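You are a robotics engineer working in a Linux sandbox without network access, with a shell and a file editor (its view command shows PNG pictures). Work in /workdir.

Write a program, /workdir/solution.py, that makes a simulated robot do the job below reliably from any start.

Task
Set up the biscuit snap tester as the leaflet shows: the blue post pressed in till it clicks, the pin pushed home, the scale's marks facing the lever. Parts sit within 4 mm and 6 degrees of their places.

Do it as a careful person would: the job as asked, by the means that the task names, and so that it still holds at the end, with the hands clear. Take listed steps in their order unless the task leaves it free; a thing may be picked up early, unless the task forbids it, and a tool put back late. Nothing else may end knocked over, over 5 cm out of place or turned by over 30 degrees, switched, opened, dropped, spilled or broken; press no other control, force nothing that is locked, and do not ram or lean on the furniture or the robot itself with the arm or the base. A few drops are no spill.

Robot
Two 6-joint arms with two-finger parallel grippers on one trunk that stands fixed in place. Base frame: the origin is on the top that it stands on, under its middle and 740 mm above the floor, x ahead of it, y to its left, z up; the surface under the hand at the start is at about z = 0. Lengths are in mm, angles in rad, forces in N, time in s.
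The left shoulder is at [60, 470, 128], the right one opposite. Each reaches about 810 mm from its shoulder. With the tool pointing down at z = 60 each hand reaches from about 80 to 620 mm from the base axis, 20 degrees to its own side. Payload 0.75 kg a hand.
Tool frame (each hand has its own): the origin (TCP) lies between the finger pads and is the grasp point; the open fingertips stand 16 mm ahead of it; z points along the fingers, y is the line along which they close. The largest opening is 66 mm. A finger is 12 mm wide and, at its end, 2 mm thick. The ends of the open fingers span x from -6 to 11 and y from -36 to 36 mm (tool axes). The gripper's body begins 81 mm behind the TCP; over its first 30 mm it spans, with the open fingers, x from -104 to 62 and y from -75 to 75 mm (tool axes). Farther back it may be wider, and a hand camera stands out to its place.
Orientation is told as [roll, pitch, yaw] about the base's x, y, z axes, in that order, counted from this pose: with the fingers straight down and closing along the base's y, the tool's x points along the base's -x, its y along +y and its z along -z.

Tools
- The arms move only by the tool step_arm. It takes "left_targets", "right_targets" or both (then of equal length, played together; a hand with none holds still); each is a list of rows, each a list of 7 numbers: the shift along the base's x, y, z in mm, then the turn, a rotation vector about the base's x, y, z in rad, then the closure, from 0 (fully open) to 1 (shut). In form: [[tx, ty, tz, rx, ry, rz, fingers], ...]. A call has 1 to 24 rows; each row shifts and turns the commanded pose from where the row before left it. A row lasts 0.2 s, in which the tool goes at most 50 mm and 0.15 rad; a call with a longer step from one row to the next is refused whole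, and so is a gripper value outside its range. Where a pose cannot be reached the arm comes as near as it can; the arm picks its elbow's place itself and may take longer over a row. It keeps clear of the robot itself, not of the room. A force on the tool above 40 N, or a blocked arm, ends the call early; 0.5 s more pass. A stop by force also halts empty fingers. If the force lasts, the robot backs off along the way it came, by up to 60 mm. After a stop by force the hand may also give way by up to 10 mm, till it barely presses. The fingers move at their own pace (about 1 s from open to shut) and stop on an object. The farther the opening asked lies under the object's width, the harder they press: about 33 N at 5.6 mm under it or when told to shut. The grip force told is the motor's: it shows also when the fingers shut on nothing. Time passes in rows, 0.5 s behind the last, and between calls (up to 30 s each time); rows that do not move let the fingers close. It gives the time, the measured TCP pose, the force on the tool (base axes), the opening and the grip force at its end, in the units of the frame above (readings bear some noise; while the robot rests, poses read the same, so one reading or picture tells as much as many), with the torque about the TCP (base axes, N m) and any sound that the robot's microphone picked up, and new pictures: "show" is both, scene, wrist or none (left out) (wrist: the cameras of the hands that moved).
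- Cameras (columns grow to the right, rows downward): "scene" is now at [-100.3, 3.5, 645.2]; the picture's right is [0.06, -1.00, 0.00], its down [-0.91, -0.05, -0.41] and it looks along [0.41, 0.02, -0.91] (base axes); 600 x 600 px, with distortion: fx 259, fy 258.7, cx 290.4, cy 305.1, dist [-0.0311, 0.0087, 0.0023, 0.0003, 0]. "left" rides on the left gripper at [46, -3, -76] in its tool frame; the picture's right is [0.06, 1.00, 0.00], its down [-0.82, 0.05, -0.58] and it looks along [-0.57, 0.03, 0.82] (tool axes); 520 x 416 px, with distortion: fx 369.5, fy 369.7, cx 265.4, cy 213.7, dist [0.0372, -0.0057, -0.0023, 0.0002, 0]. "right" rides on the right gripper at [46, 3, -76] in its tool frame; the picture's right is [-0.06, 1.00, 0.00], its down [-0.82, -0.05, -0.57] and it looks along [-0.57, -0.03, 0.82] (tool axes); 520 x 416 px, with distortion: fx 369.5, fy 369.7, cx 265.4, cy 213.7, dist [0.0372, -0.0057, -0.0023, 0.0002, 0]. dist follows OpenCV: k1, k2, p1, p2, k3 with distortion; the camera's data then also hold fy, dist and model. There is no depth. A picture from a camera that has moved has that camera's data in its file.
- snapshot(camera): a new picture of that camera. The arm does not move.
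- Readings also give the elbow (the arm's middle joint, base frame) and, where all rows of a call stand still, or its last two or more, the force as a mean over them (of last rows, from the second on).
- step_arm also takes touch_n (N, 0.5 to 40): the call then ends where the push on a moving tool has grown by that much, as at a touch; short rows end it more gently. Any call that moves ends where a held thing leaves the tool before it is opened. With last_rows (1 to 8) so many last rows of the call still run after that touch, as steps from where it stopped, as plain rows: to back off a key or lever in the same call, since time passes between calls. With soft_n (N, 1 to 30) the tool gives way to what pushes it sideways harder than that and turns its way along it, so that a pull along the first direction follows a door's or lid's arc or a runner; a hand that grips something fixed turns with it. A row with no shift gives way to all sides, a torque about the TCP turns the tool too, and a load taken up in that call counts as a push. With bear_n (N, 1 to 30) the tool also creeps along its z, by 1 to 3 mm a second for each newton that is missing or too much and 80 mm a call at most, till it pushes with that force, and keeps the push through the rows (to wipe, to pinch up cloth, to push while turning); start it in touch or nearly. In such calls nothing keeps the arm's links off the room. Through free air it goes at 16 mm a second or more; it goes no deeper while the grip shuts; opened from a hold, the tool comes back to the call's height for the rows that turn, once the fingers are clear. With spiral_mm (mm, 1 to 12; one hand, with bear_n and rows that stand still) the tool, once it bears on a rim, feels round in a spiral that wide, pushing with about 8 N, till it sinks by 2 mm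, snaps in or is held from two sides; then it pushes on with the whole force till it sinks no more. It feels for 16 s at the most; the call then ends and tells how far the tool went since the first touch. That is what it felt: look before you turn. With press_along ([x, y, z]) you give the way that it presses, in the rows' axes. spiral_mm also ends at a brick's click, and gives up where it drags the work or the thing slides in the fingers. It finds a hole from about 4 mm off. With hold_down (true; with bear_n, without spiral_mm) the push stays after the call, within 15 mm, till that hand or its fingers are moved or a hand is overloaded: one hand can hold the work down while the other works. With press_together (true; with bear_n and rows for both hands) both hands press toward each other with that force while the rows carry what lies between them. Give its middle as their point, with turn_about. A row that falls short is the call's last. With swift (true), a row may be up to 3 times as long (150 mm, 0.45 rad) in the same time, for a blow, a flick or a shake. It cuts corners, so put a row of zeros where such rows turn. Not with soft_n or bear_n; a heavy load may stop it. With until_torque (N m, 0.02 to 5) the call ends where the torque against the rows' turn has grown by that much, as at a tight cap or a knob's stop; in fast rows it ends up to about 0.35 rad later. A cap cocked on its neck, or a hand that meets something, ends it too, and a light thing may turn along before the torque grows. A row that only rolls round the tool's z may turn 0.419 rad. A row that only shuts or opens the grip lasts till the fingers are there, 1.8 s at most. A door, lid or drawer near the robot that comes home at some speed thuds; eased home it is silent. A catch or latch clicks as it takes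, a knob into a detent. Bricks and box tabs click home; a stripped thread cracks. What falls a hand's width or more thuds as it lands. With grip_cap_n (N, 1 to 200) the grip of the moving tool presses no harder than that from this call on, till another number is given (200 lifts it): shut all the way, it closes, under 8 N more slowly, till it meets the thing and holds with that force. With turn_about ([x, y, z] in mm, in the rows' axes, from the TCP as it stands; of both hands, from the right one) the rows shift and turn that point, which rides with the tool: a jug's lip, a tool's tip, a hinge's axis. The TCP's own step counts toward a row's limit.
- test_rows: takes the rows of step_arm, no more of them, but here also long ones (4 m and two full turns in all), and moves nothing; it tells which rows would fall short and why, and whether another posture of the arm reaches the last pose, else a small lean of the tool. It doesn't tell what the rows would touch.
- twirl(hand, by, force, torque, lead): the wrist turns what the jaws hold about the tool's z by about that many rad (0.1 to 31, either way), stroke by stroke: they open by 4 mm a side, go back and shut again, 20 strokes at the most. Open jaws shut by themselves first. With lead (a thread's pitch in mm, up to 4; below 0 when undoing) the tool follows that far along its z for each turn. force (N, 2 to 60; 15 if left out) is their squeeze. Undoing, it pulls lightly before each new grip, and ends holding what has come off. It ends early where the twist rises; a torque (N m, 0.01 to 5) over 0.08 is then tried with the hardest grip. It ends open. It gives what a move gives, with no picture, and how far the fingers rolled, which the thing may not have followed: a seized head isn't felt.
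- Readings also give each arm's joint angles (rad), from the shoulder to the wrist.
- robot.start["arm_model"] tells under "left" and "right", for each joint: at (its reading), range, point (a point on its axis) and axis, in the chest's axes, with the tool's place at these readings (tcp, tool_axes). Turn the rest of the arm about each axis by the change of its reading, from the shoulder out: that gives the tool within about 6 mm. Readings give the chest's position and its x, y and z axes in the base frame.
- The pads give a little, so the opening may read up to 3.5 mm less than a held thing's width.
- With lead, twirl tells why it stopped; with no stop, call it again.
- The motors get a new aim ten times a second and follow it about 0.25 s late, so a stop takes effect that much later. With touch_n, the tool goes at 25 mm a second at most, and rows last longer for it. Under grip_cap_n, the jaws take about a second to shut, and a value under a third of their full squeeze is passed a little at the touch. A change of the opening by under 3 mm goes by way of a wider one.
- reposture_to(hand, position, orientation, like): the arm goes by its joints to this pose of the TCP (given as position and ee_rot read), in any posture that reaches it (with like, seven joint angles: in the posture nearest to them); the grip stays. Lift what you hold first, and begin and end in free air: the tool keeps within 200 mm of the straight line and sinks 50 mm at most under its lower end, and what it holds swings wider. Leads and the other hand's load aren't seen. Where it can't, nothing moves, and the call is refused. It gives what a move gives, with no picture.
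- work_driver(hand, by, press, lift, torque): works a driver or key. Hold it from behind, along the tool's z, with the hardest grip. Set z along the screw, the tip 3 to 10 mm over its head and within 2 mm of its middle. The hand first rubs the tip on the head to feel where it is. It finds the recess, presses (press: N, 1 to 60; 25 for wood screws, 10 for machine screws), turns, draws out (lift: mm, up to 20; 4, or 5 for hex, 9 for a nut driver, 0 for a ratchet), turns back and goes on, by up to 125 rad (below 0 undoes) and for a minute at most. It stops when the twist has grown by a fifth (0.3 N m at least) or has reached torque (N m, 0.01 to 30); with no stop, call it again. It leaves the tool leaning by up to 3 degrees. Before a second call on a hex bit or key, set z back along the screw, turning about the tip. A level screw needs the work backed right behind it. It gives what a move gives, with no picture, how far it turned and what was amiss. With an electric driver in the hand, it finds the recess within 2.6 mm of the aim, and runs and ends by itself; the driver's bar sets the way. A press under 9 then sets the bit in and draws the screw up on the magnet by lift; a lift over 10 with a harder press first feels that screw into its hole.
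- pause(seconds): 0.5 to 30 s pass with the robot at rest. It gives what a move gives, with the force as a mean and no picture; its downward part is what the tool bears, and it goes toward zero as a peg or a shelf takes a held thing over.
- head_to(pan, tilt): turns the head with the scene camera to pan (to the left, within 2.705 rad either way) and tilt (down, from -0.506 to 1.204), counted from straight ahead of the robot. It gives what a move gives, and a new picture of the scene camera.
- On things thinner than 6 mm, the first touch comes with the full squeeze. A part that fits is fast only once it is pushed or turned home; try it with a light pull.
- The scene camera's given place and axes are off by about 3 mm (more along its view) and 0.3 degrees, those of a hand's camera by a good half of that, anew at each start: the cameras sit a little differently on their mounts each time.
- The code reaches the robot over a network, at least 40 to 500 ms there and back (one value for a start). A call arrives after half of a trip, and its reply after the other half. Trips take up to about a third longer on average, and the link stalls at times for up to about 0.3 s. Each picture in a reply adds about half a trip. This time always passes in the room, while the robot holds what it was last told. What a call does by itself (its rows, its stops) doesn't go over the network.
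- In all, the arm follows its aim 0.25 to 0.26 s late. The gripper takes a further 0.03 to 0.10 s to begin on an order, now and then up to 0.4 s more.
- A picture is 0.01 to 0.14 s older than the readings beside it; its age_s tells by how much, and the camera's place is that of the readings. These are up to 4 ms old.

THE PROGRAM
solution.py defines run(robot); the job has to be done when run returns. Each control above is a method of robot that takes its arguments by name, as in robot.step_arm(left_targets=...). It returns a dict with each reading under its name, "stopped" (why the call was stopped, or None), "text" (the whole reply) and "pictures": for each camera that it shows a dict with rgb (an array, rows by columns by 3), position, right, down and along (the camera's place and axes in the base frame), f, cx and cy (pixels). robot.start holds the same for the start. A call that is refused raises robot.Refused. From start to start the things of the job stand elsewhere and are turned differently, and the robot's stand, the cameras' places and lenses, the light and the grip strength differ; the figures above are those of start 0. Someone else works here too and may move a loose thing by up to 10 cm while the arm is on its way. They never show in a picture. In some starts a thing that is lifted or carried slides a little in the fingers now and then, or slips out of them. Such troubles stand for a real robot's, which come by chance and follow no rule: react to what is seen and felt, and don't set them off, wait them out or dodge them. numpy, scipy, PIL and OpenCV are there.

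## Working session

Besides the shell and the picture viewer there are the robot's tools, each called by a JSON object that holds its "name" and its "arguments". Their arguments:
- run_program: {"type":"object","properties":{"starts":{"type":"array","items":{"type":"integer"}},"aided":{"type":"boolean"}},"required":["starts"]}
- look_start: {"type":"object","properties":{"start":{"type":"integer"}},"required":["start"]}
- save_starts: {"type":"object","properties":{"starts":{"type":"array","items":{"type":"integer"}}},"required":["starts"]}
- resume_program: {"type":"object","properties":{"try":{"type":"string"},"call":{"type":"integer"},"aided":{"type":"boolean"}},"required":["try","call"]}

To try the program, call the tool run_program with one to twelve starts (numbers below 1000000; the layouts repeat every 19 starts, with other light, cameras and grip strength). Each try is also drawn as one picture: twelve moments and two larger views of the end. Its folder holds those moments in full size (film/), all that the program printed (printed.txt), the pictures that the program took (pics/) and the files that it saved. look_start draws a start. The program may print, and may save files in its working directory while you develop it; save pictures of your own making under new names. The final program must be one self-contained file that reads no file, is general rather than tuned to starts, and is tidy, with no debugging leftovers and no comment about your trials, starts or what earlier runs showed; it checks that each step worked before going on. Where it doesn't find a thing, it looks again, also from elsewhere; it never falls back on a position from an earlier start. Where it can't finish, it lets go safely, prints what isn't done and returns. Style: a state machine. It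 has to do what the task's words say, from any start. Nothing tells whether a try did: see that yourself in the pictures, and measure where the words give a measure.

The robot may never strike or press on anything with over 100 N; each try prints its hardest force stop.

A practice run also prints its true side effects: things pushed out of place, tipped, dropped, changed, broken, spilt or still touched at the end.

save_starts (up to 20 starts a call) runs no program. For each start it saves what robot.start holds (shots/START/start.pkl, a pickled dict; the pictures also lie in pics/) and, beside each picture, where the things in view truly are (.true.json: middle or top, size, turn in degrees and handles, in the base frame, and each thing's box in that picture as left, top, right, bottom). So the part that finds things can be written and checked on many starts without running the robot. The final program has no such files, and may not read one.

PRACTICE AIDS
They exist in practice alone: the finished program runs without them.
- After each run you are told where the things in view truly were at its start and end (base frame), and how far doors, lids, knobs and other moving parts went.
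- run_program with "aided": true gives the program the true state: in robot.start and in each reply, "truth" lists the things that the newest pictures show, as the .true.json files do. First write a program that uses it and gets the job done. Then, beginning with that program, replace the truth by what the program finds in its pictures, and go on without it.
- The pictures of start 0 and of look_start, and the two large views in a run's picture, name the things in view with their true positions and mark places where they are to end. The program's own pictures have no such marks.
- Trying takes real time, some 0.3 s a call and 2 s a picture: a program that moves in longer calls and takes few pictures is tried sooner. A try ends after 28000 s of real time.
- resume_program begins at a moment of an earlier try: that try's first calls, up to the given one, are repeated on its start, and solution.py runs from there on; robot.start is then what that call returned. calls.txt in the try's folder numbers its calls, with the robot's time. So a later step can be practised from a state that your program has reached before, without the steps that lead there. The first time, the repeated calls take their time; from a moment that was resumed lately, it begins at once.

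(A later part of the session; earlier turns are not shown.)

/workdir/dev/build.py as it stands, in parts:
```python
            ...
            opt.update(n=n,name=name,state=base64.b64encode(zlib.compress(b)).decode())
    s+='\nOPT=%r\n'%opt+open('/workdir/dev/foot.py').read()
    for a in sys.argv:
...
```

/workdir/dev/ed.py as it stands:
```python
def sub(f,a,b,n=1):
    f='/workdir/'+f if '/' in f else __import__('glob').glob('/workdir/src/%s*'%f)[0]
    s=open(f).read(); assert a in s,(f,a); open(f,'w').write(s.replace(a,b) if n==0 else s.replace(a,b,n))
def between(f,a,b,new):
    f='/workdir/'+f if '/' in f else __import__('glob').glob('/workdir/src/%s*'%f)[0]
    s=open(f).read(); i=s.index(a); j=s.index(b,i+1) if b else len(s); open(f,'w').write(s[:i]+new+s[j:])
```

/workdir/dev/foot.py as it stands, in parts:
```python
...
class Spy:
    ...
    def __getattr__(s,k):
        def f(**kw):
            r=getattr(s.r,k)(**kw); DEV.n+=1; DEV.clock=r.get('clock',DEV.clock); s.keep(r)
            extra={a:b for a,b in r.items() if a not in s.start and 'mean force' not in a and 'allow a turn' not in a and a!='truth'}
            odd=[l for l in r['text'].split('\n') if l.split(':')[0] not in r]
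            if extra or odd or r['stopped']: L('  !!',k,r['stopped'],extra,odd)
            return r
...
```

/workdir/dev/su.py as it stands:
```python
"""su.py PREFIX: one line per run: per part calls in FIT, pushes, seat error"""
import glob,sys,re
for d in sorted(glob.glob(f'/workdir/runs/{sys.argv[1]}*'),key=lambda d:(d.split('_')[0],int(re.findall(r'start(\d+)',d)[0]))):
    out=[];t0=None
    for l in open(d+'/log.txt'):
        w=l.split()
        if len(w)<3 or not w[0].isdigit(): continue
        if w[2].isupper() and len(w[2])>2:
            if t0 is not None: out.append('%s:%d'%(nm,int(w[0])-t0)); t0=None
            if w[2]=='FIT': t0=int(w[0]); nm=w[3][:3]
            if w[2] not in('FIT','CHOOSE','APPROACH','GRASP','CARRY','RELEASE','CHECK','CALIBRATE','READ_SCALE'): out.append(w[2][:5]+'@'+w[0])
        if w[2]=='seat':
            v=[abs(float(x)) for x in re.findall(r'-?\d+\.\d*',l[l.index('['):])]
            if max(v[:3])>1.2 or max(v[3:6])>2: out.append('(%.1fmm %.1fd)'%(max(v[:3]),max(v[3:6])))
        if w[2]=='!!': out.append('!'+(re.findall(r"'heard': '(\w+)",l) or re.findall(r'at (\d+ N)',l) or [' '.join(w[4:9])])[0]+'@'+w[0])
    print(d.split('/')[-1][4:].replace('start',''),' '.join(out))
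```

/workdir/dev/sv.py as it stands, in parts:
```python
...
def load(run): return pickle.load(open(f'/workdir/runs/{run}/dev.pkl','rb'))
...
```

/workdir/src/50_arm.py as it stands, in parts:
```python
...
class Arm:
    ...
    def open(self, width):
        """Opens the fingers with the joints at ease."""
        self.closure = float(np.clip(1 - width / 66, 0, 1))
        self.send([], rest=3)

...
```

{"name": "run_program", "arguments": {"starts": [11,12,2,3,4,8], "aided": true}}

```text
start 11: the program ran to its end; ended at 960 s after 458 calls; force stops 0; side effects: none; picture: runs/011_start11/film.png
truly, at the start (base frame, mm): tester base middle [250.0, -30.0, 10.0], turned 180.0 degrees; guide post middle [337.0, 297.0, 43.0], turned -121.0 degrees; biscuit support middle [91.0, 97.0, 23.0], turned 3.0 degrees; biscuit support middle [525.0, 444.0, 23.0], turned 149.0 degrees; crumb cup middle [391.0, 467.0, 14.0], turned 12.0 degrees; scale plate middle [203.0, 300.0, 50.0], turned -80.0 degrees; finger biscuit middle [248.0, 424.0, 19.0], turned -91.0 degrees; lever arm middle [456.0, -324.0, 37.0], turned -92.0 degrees; pivot pin middle [393.0, -253.0, 34.0], turned -92.0 degrees; weight carrier middle [227.0, -228.0, 30.0], turned -8.0 degrees; large weight middle [51.0, -148.0, 6.0], turned 110.0 degrees; medium weight middle [325.0, -175.0, 6.0], turned 150.0 degrees; small weight middle [247.0, 116.0, 5.0], turned -126.0 degrees; pivot post middle [328.0, 196.0, 44.0], turned 11.0 degrees; leaflet middle [587.0, 90.0, 133.0], turned -98.0 degrees; biscuit rest middle [248.0, 424.0, 7.0], turned -91.0 degrees
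truly, at the end (base frame, mm): tester base middle [250.0, -31.0, 10.0], turned 180.0 degrees; guide post middle [182.0, -30.0, 51.0], turned 0.0 degrees; biscuit support middle [250.0, 0.0, 31.0], turned 0.0 degrees; biscuit support middle [250.0, -62.0, 31.0], turned -180.0 degrees; crumb cup middle [250.0, -31.0, 22.0], turned 0.0 degrees; scale plate middle [203.0, 300.0, 50.0], turned -80.0 degrees; finger biscuit middle [251.0, -29.0, 54.0], turned 180.0 degrees; lever arm middle [263.0, -31.0, 74.0], turned 180.0 degrees; pivot pin middle [365.0, 2.0, 47.0], turned 152.0 degrees; weight carrier middle [227.0, -228.0, 30.0], turned -8.0 degrees; large weight middle [51.0, -148.0, 6.0], turned 110.0 degrees; medium weight middle [325.0, -175.0, 6.0], turned 150.0 degrees; small weight middle [247.0, 116.0, 5.0], turned -126.0 degrees; pivot post middle [365.0, -31.0, 52.0], turned 0.0 degrees; biscuit rest middle [248.0, 424.0, 7.0], turned -91.0 degrees; lever holder middle [421.0, -319.0, 20.0], turned -92.0 degrees
Not done: pin, scale, carrier, large, medium, small
calls 458 pics 84 sim 960.1 cpu 223 real 1562

start 12: the program ran to its end; ended at 1239 s after 520 calls; force stops 0; side effects: none; picture: runs/011_start12/film.png
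truly, at the start (base frame, mm): tester base middle [178.0, -11.0, 10.0], turned 93.0 degrees; guide post middle [375.0, 320.0, 43.0], turned -112.0 degrees; biscuit support middle [348.0, 261.0, 23.0], turned 119.0 degrees; biscuit support middle [206.0, 249.0, 23.0], turned -8.0 degrees; crumb cup middle [99.0, 304.0, 14.0], turned -173.0 degrees; scale plate middle [400.0, 500.0, 50.0], turned 123.0 degrees; finger biscuit middle [351.0, 386.0, 19.0], turned -89.0 degrees; lever arm middle [306.0, -353.0, 37.0], turned -80.0 degrees; pivot pin middle [230.0, -296.0, 34.0], turned -80.0 degrees; weight carrier middle [196.0, -385.0, 28.0], turned 51.0 degrees; large weight middle [319.0, 2.0, 6.0], turned 145.0 degrees; medium weight middle [292.0, -127.0, 6.0], turned -101.0 degrees; small weight middle [353.0, -121.0, 5.0], turned -136.0 degrees; pivot post middle [215.0, 331.0, 44.0], turned 45.0 degrees; biscuit rest middle [351.0, 386.0, 7.0], turned -89.0 degrees; leaflet middle [570.0, -42.0, 133.0], turned -87.0 degrees
truly, at the end (base frame, mm): tester base middle [178.0, -11.0, 10.0], turned 93.0 degrees; guide post middle [175.0, 56.0, 51.0], turned -88.0 degrees; biscuit support middle [147.0, -12.0, 31.0], turned 93.0 degrees; biscuit support middle [209.0, -10.0, 31.0], turned 93.0 degrees; crumb cup middle [178.0, -11.0, 22.0], turned -87.0 degrees; scale plate middle [129.0, 104.0, 58.0], turned 93.0 degrees; finger biscuit middle [178.0, -10.0, 53.0], turned -88.0 degrees; lever arm middle [178.0, -15.0, 76.0], turned 92.0 degrees; pivot pin middle [188.0, -115.0, 102.0], turned 92.0 degrees; weight carrier middle [172.0, 119.0, 83.0], turned -33.0 degrees; large weight middle [171.0, 118.0, 75.0], turned -180.0 degrees; medium weight middle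 [167.0, 97.0, 92.0], turned 148.0 degrees; small weight middle [353.0, -121.0, 5.0], turned -136.0 degrees; pivot post middle [183.0, -118.0, 73.0], turned 92.0 degrees; biscuit rest middle [351.0, 386.0, 7.0], turned -89.0 degrees; lever holder middle [272.0, -355.0, 20.0], turned -80.0 degrees
Not done: medium, small
calls 520 pics 111 sim 1238.4 cpu 263 real 1883

start 2: the program ran to its end; ended at 819 s after 318 calls; force stops 0; side effects: none; picture: runs/011_start2/film.png
truly, at the start (base frame, mm): tester base middle [225.0, -64.0, 10.0], turned -97.0 degrees; guide post middle [297.0, 243.0, 43.0], turned -63.0 degrees; biscuit support middle [356.0, 68.0, 23.0], turned 83.0 degrees; biscuit support middle [425.0, 457.0, 23.0], turned 5.0 degrees; crumb cup middle [141.0, 298.0, 14.0], turned 89.0 degrees; scale plate middle [193.0, 159.0, 50.0], turned -179.0 degrees; finger biscuit middle [341.0, 374.0, 19.0], turned -77.0 degrees; lever arm middle [369.0, -376.0, 37.0], turned -77.0 degrees; pivot pin middle [289.0, -324.0, 34.0], turned -77.0 degrees; weight carrier middle [403.0, -13.0, 30.0], turned -30.0 degrees; large weight middle [176.0, -349.0, 6.0], turned 82.0 degrees; medium weight middle [514.0, -325.0, 6.0], turned 16.0 degrees; small weight middle [575.0, -246.0, 5.0], turned 171.0 degrees; pivot post middle [275.0, 181.0, 44.0], turned -10.0 degrees; leaflet middle [574.0, 119.0, 133.0], turned -85.0 degrees; biscuit rest middle [341.0, 374.0, 7.0], turned -77.0 degrees
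truly, at the end (base frame, mm): tester base middle [225.0, -64.0, 10.0], turned -97.0 degrees; guide post middle [218.0, -131.0, 51.0], turned -96.0 degrees; biscuit support middle [256.0, -67.0, 31.0], turned 84.0 degrees; biscuit support middle [194.0, -60.0, 31.0], turned 83.0 degrees; crumb cup middle [226.0, -63.0, 22.0], turned -97.0 degrees; scale plate middle [193.0, 159.0, 50.0], turned -179.0 degrees; finger biscuit middle [225.0, -64.0, 54.0], turned -97.0 degrees; lever arm middle [372.0, -372.0, 41.0], turned -77.0 degrees; pivot pin middle [289.0, -324.0, 34.0], turned -77.0 degrees; weight carrier middle [403.0, -13.0, 30.0], turned -30.0 degrees; large weight middle [176.0, -349.0, 6.0], turned 82.0 degrees; medium weight middle [514.0, -325.0, 6.0], turned 16.0 degrees; small weight middle [575.0, -246.0, 5.0], turned 171.0 degrees; pivot post middle [239.0, 51.0, 52.0], turned 84.0 degrees; lever holder middle [334.0, -381.0, 20.0], turned -77.0 degrees; biscuit rest middle [341.0, 374.0, 7.0], turned -77.0 degrees
Not done: lever, pin, scale, carrier, large, medium, small
calls 318 pics 65 sim 818.4 cpu 199 real 1334

start 3: the program ran to its end; ended at 915 s after 386 calls; force stops 0; side effects: none; picture: runs/011_start3/film.png
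truly, at the start (base frame, mm): tester base middle [205.0, 48.0, 10.0], turned 109.0 degrees; guide post middle [219.0, 288.0, 43.0], turned -127.0 degrees; biscuit support middle [369.0, 2.0, 23.0], turned 70.0 degrees; biscuit support middle [57.0, 263.0, 23.0], turned -65.0 degrees; crumb cup middle [325.0, 561.0, 14.0], turned -153.0 degrees; scale plate middle [250.0, 557.0, 50.0], turned 62.0 degrees; finger biscuit middle [260.0, 445.0, 19.0], turned -99.0 degrees; lever arm middle [354.0, -315.0, 37.0], turned -92.0 degrees; pivot pin middle [291.0, -244.0, 34.0], turned -92.0 degrees; weight carrier middle [111.0, -326.0, 30.0], turned 136.0 degrees; large weight middle [452.0, -261.0, 6.0], turned 29.0 degrees; medium weight middle [152.0, -163.0, 6.0], turned 134.0 degrees; small weight middle [209.0, -153.0, 5.0], turned -6.0 degrees; pivot post middle [360.0, 323.0, 44.0], turned -17.0 degrees; leaflet middle [523.0, 12.0, 133.0], turned -82.0 degrees; lever holder middle [320.0, -310.0, 20.0], turned -92.0 degrees
truly, at the end (base frame, mm): tester base middle [205.0, 48.0, 10.0], turned 109.0 degrees; guide post middle [184.0, 111.0, 51.0], turned 109.0 degrees; biscuit support middle [176.0, 39.0, 31.0], turned -71.0 degrees; biscuit support middle [235.0, 58.0, 31.0], turned 109.0 degrees; crumb cup middle [206.0, 49.0, 22.0], turned 109.0 degrees; finger biscuit middle [205.0, 47.0, 54.0], turned 109.0 degrees; lever arm middle [219.0, 6.0, 75.0], turned 108.0 degrees; pivot pin middle [272.0, -84.0, 92.0], turned 110.0 degrees; weight carrier middle [111.0, -326.0, 30.0], turned 136.0 degrees; large weight middle [452.0, -261.0, 6.0], turned 29.0 degrees; medium weight middle [152.0, -163.0, 6.0], turned 134.0 degrees; small weight middle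 [209.0, -153.0, 5.0], turned -6.0 degrees; pivot post middle [251.0, -95.0, 65.0], turned -72.0 degrees; biscuit rest middle [260.0, 445.0, 7.0], turned -99.0 degrees; lever holder middle [319.0, -310.0, 20.0], turned -92.0 degrees
Not done: pin, scale, carrier, large, medium, small
calls 386 pics 103 sim 915.3 cpu 222 real 1414

start 4: the program ran to its end; ended at 778 s after 321 calls; force stops 0; side effects: none; picture: runs/011_start4/film.png
truly, at the start (base frame, mm): tester base middle [323.0, 7.0, 10.0], turned -103.0 degrees; guide post middle [329.0, 262.0, 43.0], turned -127.0 degrees; biscuit support middle [415.0, 285.0, 23.0], turned 172.0 degrees; biscuit support middle [77.0, 269.0, 23.0], turned -139.0 degrees; crumb cup middle [197.0, 318.0, 14.0], turned -134.0 degrees; scale plate middle [341.0, 321.0, 50.0], turned -139.0 degrees; finger biscuit middle [327.0, 451.0, 19.0], turned -77.0 degrees; lever arm middle [465.0, -352.0, 37.0], turned -115.0 degrees; pivot pin middle [434.0, -262.0, 34.0], turned -115.0 degrees; weight carrier middle [139.0, -253.0, 30.0], turned -10.0 degrees; large weight middle [166.0, -98.0, 6.0], turned -151.0 degrees; medium weight middle [215.0, -218.0, 6.0], turned -132.0 degrees; small weight middle [80.0, -93.0, 5.0], turned 60.0 degrees; pivot post middle [478.0, 326.0, 44.0], turned 81.0 degrees; leaflet middle [550.0, 21.0, 133.0], turned -95.0 degrees; biscuit rest middle [327.0, 451.0, 7.0], turned -77.0 degrees
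truly, at the end (base frame, mm): tester base middle [323.0, 7.0, 10.0], turned -103.0 degrees; guide post middle [307.0, -59.0, 51.0], turned 78.0 degrees; biscuit support middle [292.0, 14.0, 31.0], turned 77.0 degrees; crumb cup middle [323.0, 7.0, 22.0], turned 77.0 degrees; scale plate middle [341.0, 321.0, 50.0], turned -139.0 degrees; finger biscuit middle [321.0, 7.0, 54.0], turned -103.0 degrees; lever arm middle [325.0, 17.0, 74.0], turned -103.0 degrees; pivot pin middle [435.0, -262.0, 34.0], turned -115.0 degrees; weight carrier middle [139.0, -253.0, 30.0], turned -10.0 degrees; large weight middle [166.0, -98.0, 6.0], turned -151.0 degrees; medium weight middle [215.0, -218.0, 6.0], turned -132.0 degrees; small weight middle [80.0, -93.0, 5.0], turned 60.0 degrees; pivot post middle [349.0, 118.0, 53.0], turned 77.0 degrees; biscuit rest middle [327.0, 451.0, 7.0], turned -77.0 degrees; lever holder middle [435.0, -334.0, 20.0], turned -115.0 degrees
Not done: pin, scale, carrier, large, medium, small
calls 321 pics 80 sim 778.3 cpu 180 real 1228

start 8: the program ran to its end; ended at 1001 s after 502 calls; force stops 21, the hardest at 52 N; side effects: none; picture: runs/011_start8/film.png
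truly, at the start (base frame, mm): tester base middle [234.0, 11.0, 10.0], turned 148.0 degrees; guide post middle [418.0, 279.0, 43.0], turned -104.0 degrees; biscuit support middle [370.0, 188.0, 23.0], turned 121.0 degrees; biscuit support middle [297.0, 213.0, 23.0], turned 151.0 degrees; crumb cup middle [63.0, 254.0, 14.0], turned -137.0 degrees; scale plate middle [339.0, 290.0, 50.0], turned 34.0 degrees; finger biscuit middle [376.0, 422.0, 19.0], turned -61.0 degrees; lever arm middle [488.0, -350.0, 37.0], turned -74.0 degrees; pivot pin middle [406.0, -302.0, 34.0], turned -74.0 degrees; weight carrier middle [241.0, -402.0, 30.0], turned -5.0 degrees; large weight middle [245.0, -199.0, 6.0], turned 79.0 degrees; medium weight middle [292.0, -299.0, 6.0], turned -12.0 degrees; small weight middle [443.0, -129.0, 5.0], turned -4.0 degrees; pivot post middle [239.0, 326.0, 44.0], turned 40.0 degrees; leaflet middle [600.0, 50.0, 133.0], turned -90.0 degrees; lever holder middle [453.0, -356.0, 20.0], turned -74.0 degrees
truly, at the end (base frame, mm): tester base middle [231.0, -1.0, 10.0], turned 144.0 degrees; guide post middle [151.0, 12.0, 34.0], turned -31.0 degrees; biscuit support middle [212.0, -25.0, 31.0], turned -36.0 degrees; biscuit support middle [249.0, 24.0, 31.0], turned -36.0 degrees; crumb cup middle [231.0, -1.0, 22.0], turned 144.0 degrees; scale plate middle [339.0, 290.0, 50.0], turned 34.0 degrees; finger biscuit middle [194.0, -49.0, 33.0], turned 144.0 degrees; lever arm middle [178.0, -109.0, 14.0], turned 144.0 degrees; pivot pin middle [164.0, -86.0, 21.0], turned 112.0 degrees; weight carrier middle [241.0, -402.0, 30.0], turned -5.0 degrees; large weight middle [242.0, -204.0, 6.0], turned 74.0 degrees; medium weight middle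 [292.0, -299.0, 6.0], turned -12.0 degrees; small weight middle [443.0, -129.0, 5.0], turned -4.0 degrees; pivot post middle [282.0, -137.0, 30.0], turned 143.0 degrees; biscuit rest middle [376.0, 422.0, 7.0], turned -61.0 degrees; lever holder middle [453.0, -356.0, 20.0], turned -74.0 degrees
Not done: pin, scale, carrier, large, medium, small
calls 502 pics 92 sim 1000.7 cpu 217 real 1670
```

```bash
cd /workdir; rm -rf runs/011*/pics; python3 dev/su.py 011; grep -n -E '^ *[0-9]+ +[0-9]+ [A-Z]' runs/011_start11/log.txt | awk '$5=="lever"||$5=="pin"{printf "%s@%s ", $4,$2}'
```

```text
2 SURVE@0 cup:12 sup:28 sup:41 gui:31 !snap@249 piv:42 !pop@251 bis:8 !stopped in row 8 (right@301 RECOV@301 SEEK@304 SURVE@306 SEEK@308 SURVE@310 SEEK@312 SURVE@314 FINIS@316
3 SURVE@0 cup:12 sup:42 sup:10 gui:12 !snap@188 piv:12 bis:7 !pop@251 lev:13 pin:25 !stopped in row 12 (right@297 RECOV@297 SEEK@300 SURVE@302 SEEK@309 SURVE@311 SEEK@319 SURVE@321 SEEK@329 SURVE@331 SEEK@339 SURVE@341 SEEK@349 SURVE@351 SEEK@357 SURVE@359 SEEK@367 SURVE@369 SEEK@377 SURVE@379 FINIS@384
4 SURVE@0 cup:9 sup:13 sup:13 gui:13 !snap@169 piv:28 bis:6 !pop@224 lev:12 pin:23 SET_D@269 SEEK@279 SURVE@281 SEEK@285 SEEK@287 SEEK@289 SEEK@291 SEEK@293 SEEK@295 SEEK@297 SEEK@299 SEEK@301 SEEK@304 SEEK@308 SEEK@310 SEEK@312 SEEK@314 SEEK@316 FINIS@318
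8 SURVE@0 cup:12 sup:40 sup:9 gui:10 !snap@175 piv:11 bis:5 lev:15 (3.3mm 1.1d) lev:12 SET_D@294 !pop@334 !40 N@335 pin:18 RECOV@335 !40 N@336 !40 N@337 !40 N@338 !40 N@339 !40 N@340 !40 N@341 SET_D@341 !40 N@342 !40 N@343 !40 N@344 !40 N@345 !40 N@346 !40 N@347 !40 N@348 !40 N@349 !40 N@350 !40 N@351 !40 N@352 !40 N@353 !40 N@354 !40 N@355 !40 N@356 !40 N@357 !40 N@358 !40 N@359 !40 N@360 !40 N@361 !40 N@362 !40 N@363 !40 N@364 !40 N@365 RECOV@365 !40 N@366 !40 N@367 !40 N@368 RECOV@368 !40 N@369 !40 N@370 !47 N@371 RECOV@371 !47 N@372 !47 N@373 !47 N@374 !47 N@375 SET_D@375 !47 N@376 !47 N@377 !40 N@378 RECOV@378 !47 N@379 !47 N@380 !47 N@381 !47 N@382 SET_D@382 !47 N@383 !47 N@384 !47 N@385 !47 N@386 !45 N@387 RECOV@387 !47 N@388 !47 N@389 !47 N@390 !47 N@391 SET_D@391 !47 N@392 !47 N@393 !47 N@394 !47 N@395 !40 N@396 RECOV@396 !47 N@397 !47 N@398 !47 N@399 !47 N@400 SET_D@400 !47 N@401 !47 N@402 !47 N@403 !40 N@404 RECOV@404 !47 N@405 !47 N@406 !47 N@407 !47 N@408 SET_D@408 !47 N@409 !47 N@410 !47 N@411 !42 N@412 RECOV@412 !47 N@413 !47 N@414 !47 N@415 !47 N@416 SET_D@416 !47 N@417 !47 N@418 !40 N@419 RECOV@419 !47 N@420 !47 N@421 !47 N@422 !47 N@423 SET_D@423 !47 N@424 !47 N@425 !47 N@426 !52 N@427 RECOV@427 !52 N@428 !52 N@429 !52 N@430 !52 N@431 SET_D@431 !52 N@432 !52 N@433 !40 N@434 RECOV@434 !52 N@435 !52 N@436 !52 N@437 !52 N@438 SET_D@438 !52 N@439 !52 N@440 !40 N@441 RECOV@441 !52 N@442 !52 N@443 !52 N@444 !52 N@445 SET_D@445 !52 N@446 !52 N@447 !52 N@448 !40 N@449 RECOV@449 !52 N@450 !52 N@451 !52 N@452 !52 N@453 SET_D@453 !52 N@454 !52 N@455 !40 N@456 RECOV@456 !52 N@457 !52 N@458 !52 N@459 !52 N@460 SET_D@460 !52 N@461 !52 N@462 !40 N@463 RECOV@463 !52 N@464 !52 N@465 !52 N@466 !52 N@467 SET_D@467 !52 N@468 !52 N@469 !40 N@470 RECOV@470 !52 N@471 !52 N@472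 !52 N@473 !52 N@474 SET_D@474 !52 N@475 !52 N@476 !42 N@477 RECOV@477 !52 N@478 !52 N@479 !52 N@480 !52 N@481 SET_D@481 !52 N@482 !52 N@483 !40 N@484 RECOV@484 !52 N@485 !52 N@486 !52 N@487 !52 N@488 SET_D@488 !52 N@489 !42 N@490 RECOV@490 !52 N@491 !52 N@492 !52 N@493 !52 N@494 SET_D@494 !52 N@495 !52 N@496 !44 N@497 FINIS@497 !52 N@498 !52 N@499 !52 N@500 !52 N@501 !52 N@502
11 SURVE@0 cup:10 sup:30 sup:71 SET_D@179 sup:13 gui:76 !snap@337 piv:12 bis:8 lev:12 !None {'right hand out of@421 !None {'right hand out of@422 pin:24 SEEK@449 SEEK@451 SEEK@453 FINIS@455
12 SURVE@0 cup:18 sup:15 sup:26 gui:13 !snap@176 piv:11 bis:11 lev:14 pin:10 sca:10 car:27 lar:11 med:22 SET_D@427 !pop@459 med:19 SEEK@472 SURVE@475 SEEK@479 SEEK@481 SEEK@484 SEEK@486 SEEK@488 SEEK@490 SEEK@492 SEEK@495 SEEK@498 SEEK@501 SEEK@504 SEEK@507 SEEK@510 SEEK@513 SEEK@515 FINIS@517
CALIBRATE@371 CHOOSE@375 APPROACH@375 GRASP@377 CARRY@387 FIT@390 RELEASE@402 CHECK@406 CHOOSE@407 APPROACH@407 GRASP@410 CARRY@418 FIT@420 RELEASE@444 CHECK@448 SEEK@449 CHOOSE@451 SEEK@451 CHOOSE@453 SEEK@453 CHOOSE@455 FINISH@455 
```

View /workdir/runs/011_start12/film.png

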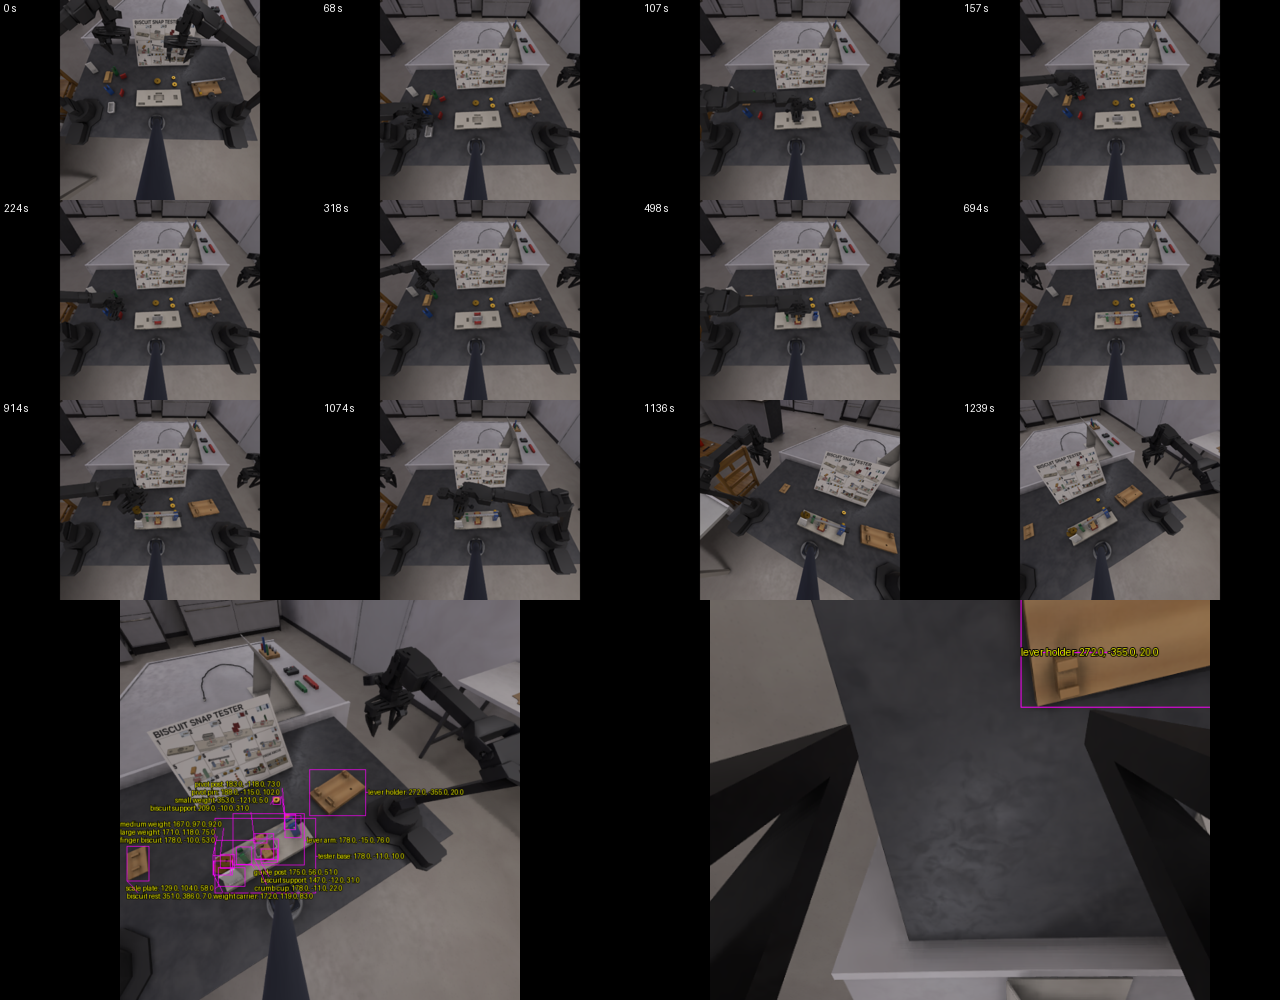

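```bash
cd /workdir && python3 - <<'E'
import sys; sys.path.insert(0,'/workdir/dev')
from ed import *
sub('dev/su.py',"' '.join(out))","' '.join(o for k,o in enumerate(out) if not(k and o[:4]==out[k-1][:4] and '@' in o))[:420])")
sub('dev/foot.py',"'allow a turn' not in a and","'allow a turn' not in a and 'hardest' not in a and")
E
grep -m3 '!!' runs/011_start8/log.txt | tail -1 | cut -c1-400; grep '!!' runs/011_start8/log.txt | sed -n 4p | cut -c1-300; dev/lg 011_start2 243 256 | grep -v see#; dev/lg 011_start2 286 316 | grep -v 'see#.*\(weight\|large\|medium\|small\|pin\)' | head -40
```

```text
 335   751   !! step_arm stopped in row 7 (left hand): the force on the tool passed its limit at 40 N (the readings are from after the stop); the commanded pose is now the measured one {'stops so far': '1, the hardest at 40 N', 'stopped in row 7 (left hand)': 'the force on the tool passed its limit at 40 N (the readings are from after the stop); the commanded pose is now the measured one'} []
 336   752   !! step_arm None {'stops so far': '1, the hardest at 40 N'} []
243 trim 3 calls .6 [.7 .8 6.2 .2 -.4 -.1] -> [.1 -.2 -.9 .2 -.3 .1]
244 push [.2 10.1 -1.2 -.1 -2.8 2] miss [2.3 -2.6 .4 -.5 -7.6 -2.2] F [-2.15, 5.38, -.61] at [-.7 3.8 13.3 4.7 5 .3]
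245 push [-2.2 4.8 .8 .3 7.6 2.3] miss [-1.2 -4.8 2.8 4.7 0 -5.9] F [1.06, -2.68, 5.22] at [-3.3 2 12.5 4.7 5.7 .2]
246 push [-16.7 8 -9.8 -11.9 -.2 -2.8] miss [11.8 -1.8 4.1 5.3 -4.2 -4.1] F [-.54, 11.46, .5] at [.7 -.2 11 4.4 5.3 .4]
247 push [26 -16.2 41.7 -86.5 -58.3 70.3] miss [10 -7.8 -.6 12.6 4.4 -3.7] F [8.07, -10.78, -.47] at [1.4 -.4 9.5 2 1.8 .1]
248 push [-9.2 10.6 3.1 -13.7 -4.3 5] miss [11.6 -6 3.5 10.8 -4 -1.6] F [5.38, -1.69, 4.06] at [.4 -.4 5.5 1.8 1.9 .1]
249 !! step_arm None {'heard': 'snap'} []
249 push [11.5 3.4 25.1 -58.5 -32.1 44.4] miss [13.2 -5.1 -1.6 9.6 -3.3 -6] F [6.7, -6.4, 11.87] at [.6 .3 -.1 .1 0 .4]
250 RELEASE pivot left
251 !! step_arm None {'heard': 'pop'} []
252 open 46.0 46.5
254 CHECK pivot left
255 seat [0 -.1 -.7 -.1 .2 .2]
255 CHOOSE pivot left
255 plan biscuit left w 29 lean 12 cost 1.2 [340.6 379.3 32.3] spot None
255 APPROACH biscuit left
286 see#192 p54 base sc .86 sur 1 len 1393 [14.5 11.5 .2 1.7 -2.4 1.4]
288 see#193 p55 base sc .63 sur 1 len 1412 [.9 -.5 -1.1 0 -.7 .3]
290 cal [-.1 -.1 -.2 2.7 -1.5 1.2] [.6 -.7 -.8]
290 CHOOSE lever right
290 plan lever right w 12 lean 5 cost .0 [361.7 -335.9 48.6] spot None
290 APPROACH lever right
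292 see#195 p57 holder sc .76 sur 0 len 773 [-.6 2.7 -.3 0 -.2 .1]
292 see#197 p57 lever sc .92 sur 1 len 790 [-.9 .6 -.5 .5 -.1 0]
292 plan lever right w 12 lean 5 cost .0 [363.2 -334.6 48.3] spot None
292 GRASP lever right
294 trim 1 calls .6 [-1.2 -1.3 -7.2 .3 -.2 0] -> [1.1 .8 -.3 -.1 .3 -.2]
296 see#199 p58 lever sc .91 sur 4 len 904 [-2 .4 -1.6 -.6 .4 0]
298 trim 2 calls .2 [1.6 1.9 -6 .3 .4 .1] -> [0 .1 .2 -.1 -.1 -.3]
299 shut 11.7 20.1
300 CARRY lever right
301 !! step_arm stopped in row 8 (right hand): the held thing left the tool; the commanded pose is now the measured one {'stopped in row 8 (right hand)': 'the held thing left the tool; the commanded pose is now the measured one'} 
301 RECOVER lever right
303 open 10.0 9.8
304 SEEK lever right
306 search p59 lever False .00 up 1.00
306 SURVEY lever right
308 search p60 lever True .74 [396.9 -427.5 20.3] up 1.00
308 CHOOSE lever right
308 SEEK lever right
310 search p61 lever False .25 up 1.00
310 SURVEY lever right
312 search p62 lever True .75 [397 -427 20.3] up 1.00
312 CHOOSE lever right
312 SEEK lever right
314 search p63 lever False .00 up 1.00
314 SURVEY lever right
316 search p64 lever True .75 [397.1 -427.5 20.2] up 1.00
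316 CHOOSE lever right
316 FINISH lever right
```

```bash
cd /workdir && dev/lg 011_start3 186 194 | grep -v see#;  dev/lg 011_start3 238 258 | grep -v 'see#.*\(support\|guide\)'; dev/lg 011_start4 166 172 | grep -v see#; dev/lg 011_start4 214 232 | grep -v 'see#.*\(support\|guide\)'
```

```text
186 push [-15.2 14.9 -23.6 -7.7 2 -5.2] miss [9 -5.6 8.3 5.8 -.6 -2] F [-1.97, 16.09, -2.63] at [-.6 .6 12.1 -4.4 -5.3 .2]
187 push [5.7 -47.2 103 -45 -109.3 16.5] miss [9.5 10.4 -.2 13.6 6 -.6] F [6.86, -13.76, .6] at [-.2 -.1 1.7 -2.7 -3.3 0]
188 !! step_arm None {'heard': 'snap'} []
188 push [9.4 -50.8 113.2 -58.1 -122.5 26] miss [8.3 -5.8 0 17.9 5.1 -4.6] F [5.77, -9.57, 4.81] at [-.8 -.4 .1 -.6 .1 0]
189 RELEASE pivot left
191 open 46.0 46.2
193 CHECK pivot left
194 seat [-.5 0 -.3 .1 -.2 .1]
194 CHOOSE pivot left
194 plan biscuit left w 29 lean -5 cost 1.0 [268.3 443.7 31.8] spot None
194 APPROACH biscuit left
240 see#159 p52 pivot sc .00 sur 0 len 0 [0 0 0 0 0 0]
240 see#163 p52 lever sc .92 sur 1 len 463 [1.1 -.5 .6 -.1 .6 .2]
240 FIT lever right
242 trim 2 calls .4 [2 -1.7 3.9 .7 1.7 -.2] -> [.6 -.1 .3 0 0 .2]
243 see#165 p53 pivot sc .00 sur 0 len 0 [0 0 0 0 0 0]
243 see#169 p53 lever sc .92 sur 1 len 466 [.9 0 .1 -.1 .2 0]
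244 trim 1 calls .4 [1.2 -.1 4.5 -.1 .1 .2] -> [-.3 -.3 -.3 0 0 -.1]
247 trim 3 calls .9 [-.3 -.3 16.7 0 0 -.1] -> [.2 -.2 1.7 0 .1 .1]
248 see#171 p54 pivot sc .00 sur 0 len 0 [0 0 0 0 0 0]
248 see#175 p54 lever sc .92 sur 2 len 466 [.4 .1 -.3 .3 .4 .1]
251 !! step_arm None {'heard': 'pop'} []
253 trim 5 calls 1.1 [-1.8 -.1 10.4 .2 .3 .2] -> [.6 1 .2 -1.2 -.2 0]
253 RELEASE lever right
255 open 26.0 26.3
257 CHECK lever right
258 see#177 p55 pivot sc .00 sur 0 len 0 [0 0 0 0 0 0]
258 see#181 p55 lever sc .89 sur 1 len 831 [.2 .5 -.1 .3 .2 -.1]
258 seat [.1 .4 -.1 .2 .2 0]
258 CHOOSE lever right
258 plan pin right w 18 lean 12 cost 1.3 [273.8 -243.7 46.2] spot None
258 APPROACH pin right
166 push [-1.5 28.6 -11 .1 27.7 .5] miss [-1.4 -15 -1.8 3.4 -14 -.5] F [-2.95, 4.25, .22] at [-1.9 -.6 7.5 1.7 -1.8 -.1]
167 push [-3.3 54.8 -45.3 3.6 65.8 -2.8] miss [-2.6 -13.8 -4.6 7 -13.3 -2.2] F [-2.61, 4.57, .31] at [-2 -.3 2.9 .2 .3 -.2]
168 push [2.6 21.3 11.1 -7.3 1.9 .9] miss [-.4 -20.9 -6 3.5 -9.2 1] F [9.2, -11.88, 10.0] at [-2 -.4 1.2 .2 .1 -.1]
169 !! step_arm None {'heard': 'snap'} []
169 push [.4 23.9 7.4 -3.6 8.4 -1.1] miss [-.4 -22.7 -6.5 3.5 -11.1 1.1] F [9.68, -11.89, 9.28] at [-1.9 -.2 .4 .2 0 -.1]
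170 RELEASE pivot left
172 open 46.0 46.2
215 see#148 p49 base sc 1.00 sur 0 len 318 [-.3 .5 .4 0 0 -.1]
215 see#149 p49 pivot sc .84 sur 0 len 35 [-.3 .1 .4 0 0 0]
215 see#153 p49 lever sc .85 sur 1 len 484 [-.8 .6 .4 0 -.1 0]
215 FIT lever right
218 trim 3 calls 1.6 [2.2 1.1 4.5 -.2 -.9 .2] -> [.6 -1.6 -2.7 -.3 -.5 -.1]
219 see#156 p50 pivot sc .64 sur 2 len 64 [-.5 0 .1 .7 0 .1]
219 see#160 p50 lever sc .83 sur 0 len 484 [-.3 .1 0 0 -.1 0]
220 trim 1 calls .9 [.1 -.9 2.3 -.7 -.5 0] -> [-.9 -.4 -.3 -.5 0 .1]
221 trim 1 calls .9 [-.9 -.4 16.7 -.5 0 .1] -> [-.3 -.1 -1.8 -.1 .5 -.3]
222 see#163 p51 pivot sc .69 sur 0 len 109 [-.5 0 -.2 0 0 0]
222 see#167 p51 lever sc .48 sur 15 len 474 [0 .1 -1.8 .2 .6 .4]
224 !! step_arm None {'heard': 'pop'} []
227 trim 5 calls .8 [-3.9 .1 -1.6 -.1 10.6 -.2] -> [-.5 .2 .1 -.8 -.4 0]
227 RELEASE lever right
229 open 26.0 26.6
231 CHECK lever right
232 see#170 p52 pivot sc .84 sur 3 len 595 [.4 .1 .3 -.3 .6 -.3]
232 see#174 p52 lever sc .89 sur 1 len 684 [.2 -.1 -.9 0 .3 -.2]
232 seat [.1 -.1 -.4 0 0 -.2]
232 CHOOSE lever right
232 plan pin right w 18 lean 12 cost 3.6 [414.1 -255.4 45.8] spot None
232 APPROACH pin right
```

```bash
cd /workdir && python3 - <<'E'
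import pickle
P=pickle.load(open('runs/011_start3/dev.pkl','rb'))['pics']
print([t for p in P[-30:] for t in p['truth'] or [] if t['name']=='pivot post'][0])
E
grep -h shut runs/011*/log.txt | awk '{printf "%s/%s ", $4,$5}'; echo; cat > dev/lp <<'E'
#!/bin/bash
# short log: no joint columns
/workdir/dev/lg "$@" | sed -E 's/push \[[^]]*\] miss \[[^]]*\] F \[[^]]*\] at/push/; s/ sur / s/; s/ len / l/; s/ sc / /; s/see#/#/; s/ calls / c /'
E
chmod +x dev/lp; dev/lp 011_start11 94 150 | grep -v '#.* \(cup\|base\|support 1\)' | head -70
```

```text
{'name': 'pivot post', 'centre': [251.0, -95.0, 65.0], 'size': [26.0, 32.0, 87.0], 'yaw': -72.0, 'tilt': 7, 'foot_top_z': [20.0, 110.0]}
36.6/28.8 43.2/28.7 43.0/28.8 43.0/29.1 27.0/28.9 25.7/29.2 28.2/10.2 11.7/29.7 16.7/29.2 37.0/33.0 43.1/32.7 43.1/33.3 27.2/33.3 31.2/32.7 28.3/9.5 11.4/32.7 16.5/33.1 5.1/32.7 6.5/33.1 48.4/32.7 35.7/33.0 35.7/32.7 37.0/19.6 11.4/20.0 43.0/19.8 27.3/19.9 31.7/19.9 28.4/12.1 11.7/20.1 36.6/32.9 42.8/33.1 43.2/32.6 27.0/33.2 31.2/32.6 28.4/9.7 11.3/32.9 16.4/32.7 37.0/31.3 43.1/30.7 43.1/30.9 27.0/30.6 31.6/31.6 28.3/10.3 11.7/30.7 16.3/31.2 36.8/32.6 42.9/32.9 43.0/33.1 27.0/32.5 31.2/32.5 28.4/10.2 11.4/33.2 11.6/32.8 16.3/33.1 16.2/33.4 16.3/33.1 
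94 #43 p21 support 2 .93 s1 l637 [-.6 -.5 -.3 -.3 -.1 -3.7]
94 plan support 2 left w 44 lean 5 cost 1.0 [93.9 93.4 38.6] spot None
94 GRASP support 2 left
96 trim 1 c .5 [1 -1.3 -5 .2 0 -.1] -> [.3 .7 1.2 -.1 .4 .2]
98 #45 p22 support 2 .89 s1 l939 [.1 0 .3 -.2 0 0]
102 trim 4 c .9 [-.1 .1 -5.7 .1 -.1 -.1] -> [.7 .5 -.1 .2 .3 -.4]
103 shut 43.0 28.8
104 CARRY support 2 left
106 #50 p23 support 2 .82 s2 l705 [-1.1 .9 0 .4 -.1 .4]
106 FIT support 2 left
108 trim 2 c .6 [.4 1.4 7.4 8.5 -3.9 0] -> [.4 .9 .7 .3 -.1 .2]
109 #55 p24 support 2 .87 s1 l728 [0 .2 -.4 0 0 0]
111 trim 2 c .5 [-.1 .2 4.6 .4 -.2 .2] -> [-.4 -.4 0 -.2 -.2 -.1]
112 push [-1.3 -1.4 13 -8 3.3 -.1]
113 push [-2.1 -1.5 12.5 -7.9 3.1 .1]
114 push [5 4.9 13.7 -7.3 3 -.1]
115 push [5.3 5.3 13.4 -5.8 2.6 -.1]
116 push [5.7 5.4 13 -4.3 1.9 -.2]
117 push [5.7 6.1 12.7 -1.7 1 0]
118 #60 p25 support 2 .86 s1 l728 [-.1 0 0 .3 0 0]
121 trim 1 c 1.0 [10.4 8.2 -2.4 6.2 -2.9 .5] -> [-.3 0 1.9 .5 0 .4]
122 #65 p26 support 2 .88 s0 l725 [0 .1 -.2 0 0 0]
123 trim 1 c .6 [-.5 -.5 6.2 .6 .1 .4] -> [0 .6 .7 .2 -.1 0]
124 push [-1.8 -1.9 12.3 -7.8 3.3 -.2]
125 push [5.8 2.5 13.5 -7.7 3.2 -.7]
126 push [7.3 5.3 13.2 -5.6 2.6 -.8]
127 push [7.4 5.4 12.8 -4.8 1.8 -.8]
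128 push [7.6 6 12.5 -2.2 .9 -.7]
129 #70 p27 support 2 .85 s1 l727 [-.1 0 0 .2 0 0]
133 trim 2 c .6 [10.8 2.7 -.4 -10.5 -2.7 -.7] -> [-.3 -.9 -1.1 .3 .1 0]
134 #75 p28 support 2 .83 s1 l705 [0 -.1 0 -.3 0 0]
139 trim 5 c 1.1 [-.7 -.6 2.9 .3 .2 0] -> [-1 -.1 -.5 .4 .3 0]
140 push [-1.5 1.5 11.8 8 3.1 -.2]
141 push [4.3 -3.8 13.6 7.4 2.7 -.4]
142 push [4.9 -4.4 13 6 2.3 -.6]
143 push [5.6 -5.3 12.6 4.8 1.7 -.5]
144 push [5.9 -5.7 11.8 1.9 .5 -.6]
145 #81 p29 support 2 .86 s4 l729 [.2 -.1 .2 -.2 -.3 0]
149 trim 2 c .6 [5.7 -4.8 -.2 9.2 3.3 -.9] -> [.2 0 -1.1 0 0 -.1]
150 #86 p30 support 2 .89 s4 l728 [.2 0 0 -.2 -.4 -.1]
```

```bash
cd /workdir && dev/lp 011_start12 245 290 | sed -n '/GRASP pin/,/seat/p'; dev/lp 011_start3 258 297 | sed -n '/CARRY pin/,$p' | cut -c1-150; dev/lp 011_start4 232 270 | sed -n '/CARRY pin/,$p' | cut -c1-150; dev/lp 011_start11 407 449 | sed -n '/plan pin/p;/CARRY pin/,$p' | cut -c1-150
```

```text
253 GRASP pin right
255 trim 1 c .2 [0 -1.5 -5.4 -.3 -.2 -.2] -> [.3 -.3 1.2 .4 .6 0]
257 #184 p54 pin .71 s3 l494 [.4 0 0 0 0 -.8]
262 trim 5 c .4 [-1.2 -1.9 -6.3 -.3 -.1 -.7] -> [.1 .2 -.3 -.2 .6 0]
263 shut 16.5 33.1
264 CARRY pin right
267 #186 p55 base .74 s13 l673 [-2.6 2.7 -.2 1.4 .2 .3]
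267 #188 p55 pivot .71 s10 l683 [1.2 .5 -.8 -1.3 -.3 -.3]
267 #189 p55 lever .87 s0 l78 [-.3 .2 -.2 .1 -.1 -.1]
267 #190 p55 pin .84 s1 l337 [.7 .2 .3 -.3 0 .2]
267 FIT pin right
269 trim 2 c .7 [1 -16.7 -6.5 .8 1.7 -.8] -> [.4 -.9 -.7 -.2 6.5 .2]
270 #192 p56 base .73 s12 l845 [0 -.3 2.1 .9 -.1 .1]
270 #194 p56 pivot .74 s5 l620 [.2 .6 -1 -.3 -.2 .1]
270 #195 p56 lever .96 s0 l117 [-.3 0 -.1 0 -.1 0]
270 #196 p56 pin .85 s0 l333 [.1 0 0 0 0 0]
271 trim 1 c .8 [.5 -5.6 -1.1 -.3 6.8 .1] -> [-.2 .6 .4 .3 7.9 -.3]
272 push [.2 -28.6 -.8 .7 .6 .3]
273 push [.1 -18.2 -.3 .5 .4 .3]
274 push [-.2 -9.1 0 .5 .3 .2]
275 push [-.4 -3.1 .5 .3 .2 .2]
276 push [0 -.1 .6 .1 0 0]
277 #198 p57 base .89 s1 l364 [.3 0 .2 -.3 -.2 0]
277 #200 p57 pivot .81 s1 l504 [-.2 .1 -.3 .3 .1 -.1]
277 #201 p57 lever .90 s1 l113 [.1 -.4 -.1 0 .2 -.3]
277 #202 p57 pin .94 s2 l167 [-.1 -.4 .3 -.4 0 0]
277 RELEASE pin right
279 open 29.2 29.4
281 CHECK pin right
282 #203 p58 base .73 s2 l317 [-.2 -1.2 0 -.4 0 .2]
282 #205 p58 pivot .90 s1 l772 [-.1 .3 .2 .2 0 -.1]
282 #206 p58 lever .77 s5 l842 [-.2 .4 .6 -.8 -.3 -.4]
282 #207 p58 pin .89 s1 l263 [.1 -.8 .5 0 0 0]
282 seat [.1 -.5 .1 0 0 0]
268 CARRY pin right
271 #189 p58 base .70 s20 l545 [-3.8 4.3 -.6 1.6 .3 .5]
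271 #191 p58 pivot .88 s5 l672 [-1.8 2.3 .9 -.3 .2 -.2]
271 #192 p58 lever .90 s1 l86 [-.1 .5 -.5 -.2 -.1 -.1]
271 #193 p58 pin .87 s2 l343 [.4 -.9 .7 -.4 .1 -.5]
271 FIT pin right
274 trim 3 c 1.0 [1 -20.2 -16.4 1.7 .2 -.4] -> [.5 .8 .5 .3 9.7 -.1]
275 #195 p59 base .71 s15 l858 [-1 .6 1.4 1.4 -.1 .2]
275 #197 p59 pivot .71 s5 l633 [.9 .5 -.4 -.5 .1 -.1]
275 #198 p59 lever .90 s1 l111 [.2 .2 -.2 -.2 0 -.1]
275 #199 p59 pin .89 s0 l343 [0 -.2 .3 -.1 0 .1]
283 trim 8 c 1.3 [.4 -4.9 .5 -.1 9.4 -.1] -> [-.1 .1 .6 -.2 11.2 .1]
284 push [1.2 -30.3 .8 .5 .3 -.1]
285 push [.7 -21.4 1.1 .3 .3 -.4]
286 push [-.9 -17.3 1.9 -.7 -.3 -.9]
287 push [-2.2 -14.8 3.1 -.8 0 -1]
288 push [-3.7 -11.9 3.7 -.9 .1 -.9]
289 push [-4.4 -10 2.2 -.6 .1 -.9]
290 push [-4.9 -8.7 2 -.8 .2 -1.2]
291 push [-5.1 -7.7 2.2 -.7 .3 -.9]
292 push [-5.7 -6.6 2.2 -.7 .3 -1.1]
293 push [-5.7 -6.1 2.1 -.7 .3 -1.2]
294 #202 p60 pivot .43 s22 l561 [-.2 .3 -.1 -1.5 -.9 -.2]
294 #203 p60 lever .45 s1 l140 [.4 -.5 -.4 0 0 .1]
294 #204 p60 pin .90 s1 l178 [0 -.3 .4 .1 0 0]
296 CARRY pin right
297 !! step_arm stopped in row 12 (right hand): the held thing left the tool; the commanded pose is now the measured one {'stopped in row 12 (right ha
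297 RECOVER pin right
242 CARRY pin right
244 #183 p55 base .65 s0 l664 [.4 .3 .3 .2 -.2 -.1]
244 #185 p55 pivot .76 s21 l628 [.6 .5 1.5 -.3 2.4 -.3]
244 #186 p55 lever .89 s1 l118 [.5 .5 .2 .3 .2 -.1]
244 #187 p55 pin .88 s2 l338 [.3 -.1 1.2 -.3 0 -.2]
244 FIT pin right
246 trim 2 c .4 [-1.9 -10.9 -9.2 -.1 -2.8 -.2] -> [.2 .2 -.2 .3 -4 0]
247 #189 p56 base .64 s4 l689 [.2 -.3 .8 -.3 -.5 .3]
247 #191 p56 pivot .69 s3 l611 [0 .2 -.4 -.4 .3 -.1]
247 #192 p56 lever .80 s1 l139 [0 .5 0 -.1 -.3 -.1]
247 #193 p56 pin .89 s1 l331 [.2 -.2 .2 0 0 .2]
254 trim 7 c 1.0 [-.1 -6 .1 .6 -4.2 .2] -> [-.1 -1.1 .5 -.2 -4 .5]
255 push [.2 -30.3 0 .5 .1 -.3]
256 push [.7 -20.6 .8 .1 .2 -.2]
257 push [-1.1 -18.5 .8 -.3 .1 0]
258 push [-2 -18.6 -.5 0 .4 .6]
259 push [-2.1 -17.4 .4 -.3 0 .1]
260 push [-1.9 -16.6 .7 -.2 .2 .4]
261 push [-1 -15 .5 0 .2 .4]
262 push [-1.6 -12.9 1 -.3 0 -.1]
263 push [-1.7 -11.7 1.4 -.2 .1 .2]
264 push [-2 -10.7 1.1 -.2 .4 .2]
265 #196 p57 pivot .46 s12 l637 [.7 .9 1.6 0 .2 .1]
265 #197 p57 lever .77 s2 l80 [-.3 .2 .7 -.1 -.6 .2]
265 #198 p57 pin .89 s1 l189 [.2 -.2 .3 -.1 0 0]
267 CARRY pin right
269 #200 p58 pin .85 s2 l342 [-.1 .3 -.1 .9 0 -.5]
269 SET_DOWN pin right
270 trim 1 c .9 [10.5 -4.3 17.1 .5 .6 -.2] -> [1.7 -.4 .1 0 .3 .1]
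407 plan pin right w 18 lean 5 cost 2.9 [374.6 -250.3 45.5] spot None
410 plan pin right w 18 lean 4 cost 2.9 [376.8 -251.9 45.9] spot None
418 CARRY pin right
420 #280 p77 base .69 s2 l903 [-.3 1.6 -.4 -.2 0 0]
420 #282 p77 pivot .56 s1 l569 [-.3 .1 0 .1 -.2 .1]
420 #283 p77 lever .88 s3 l207 [-.8 .4 1 .1 .2 -.2]
420 #284 p77 pin .46 s5 l376 [.4 1 .2 2.1 0 -2]
420 FIT pin right
421 !! step_arm None {'right hand out of reach, approached as far as the arm can': 'row 4 (row 4: the arm is stretched; short by 7.0 mm and .07 rad)'}
422 !! step_arm None {'right hand out of reach, approached as far as the arm can': 'row 1 (row 1: the arm is stretched; short by 12.0 mm and .035 rad)
424 trim 4 c 34.7 [11.7 5.7 -5.3 14.3 .4 -3.8] -> [-.7 -1 34.7 -3.2 -13.5 0]
425 #286 p78 base .78 s2 l580 [-.9 .1 -.2 .4 .1 .1]
425 #288 p78 pivot .91 s1 l487 [.1 -.1 -.6 -.1 -.1 -.1]
425 #289 p78 lever .97 s0 l109 [-.1 .1 0 -.1 -.1 .1]
425 #290 p78 pin .50 s8 l417 [.2 .2 -1.2 1.2 -.4 .3]
433 trim 8 c 12.4 [-.5 -7 40 -.6 -13.6 .7] -> [-.3 4.4 6.2 -.6 11 .5]
434 push [4.7 -25.2 -1.2 .4 -1 -.6]
435 push [4.2 -18.4 2.3 .1 -.7 -.9]
436 push [4.3 -12.9 5.6 -.3 -.5 -.6]
437 push [4.4 -7.3 8.7 -.9 -.2 -.7]
438 push [4.3 -3.2 2.3 -.8 -.1 0]
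439 push [4.4 -3.1 2.4 -.6 -.3 -.2]
440 push [4.6 -2.8 2.4 -.6 -.1 .2]
441 push [4.5 -2.7 2.6 -.7 -.2 -.1]
442 push [4.6 -2.7 2.7 -.5 -.3 -.1]
443 push [4.9 -2.7 2.6 -.6 -.2 .2]
444 #293 p79 pivot .43 s0 l519 [0 -.1 -.2 -.1 -.2 .1]
444 #294 p79 lever .53 s0 l70 [-.1 -.1 0 .1 0 .1]
444 #295 p79 pin .25 s2 l165 [-.3 -.4 -.5 .1 0 0]
444 #297 p79 pin .25 s2 l165 [-.3 -.4 -.5 .1 0 0]
444 RELEASE pin right
446 open 25.0 25.5
448 CHECK pin right
449 #300 p80 pivot .76 s1 l696 [-.1 .1 -.4 .3 -.2 .1]
449 #301 p80 lever .85 s5 l658 [-1.3 .1 0 -.6 -.4 0]
449 #302 p80 pin .10 s2 l219 [-.2 -.9 -.3 .2 0 .6]
449 seat [0 0 0 0 0 0]
449 SEEK pin right
```

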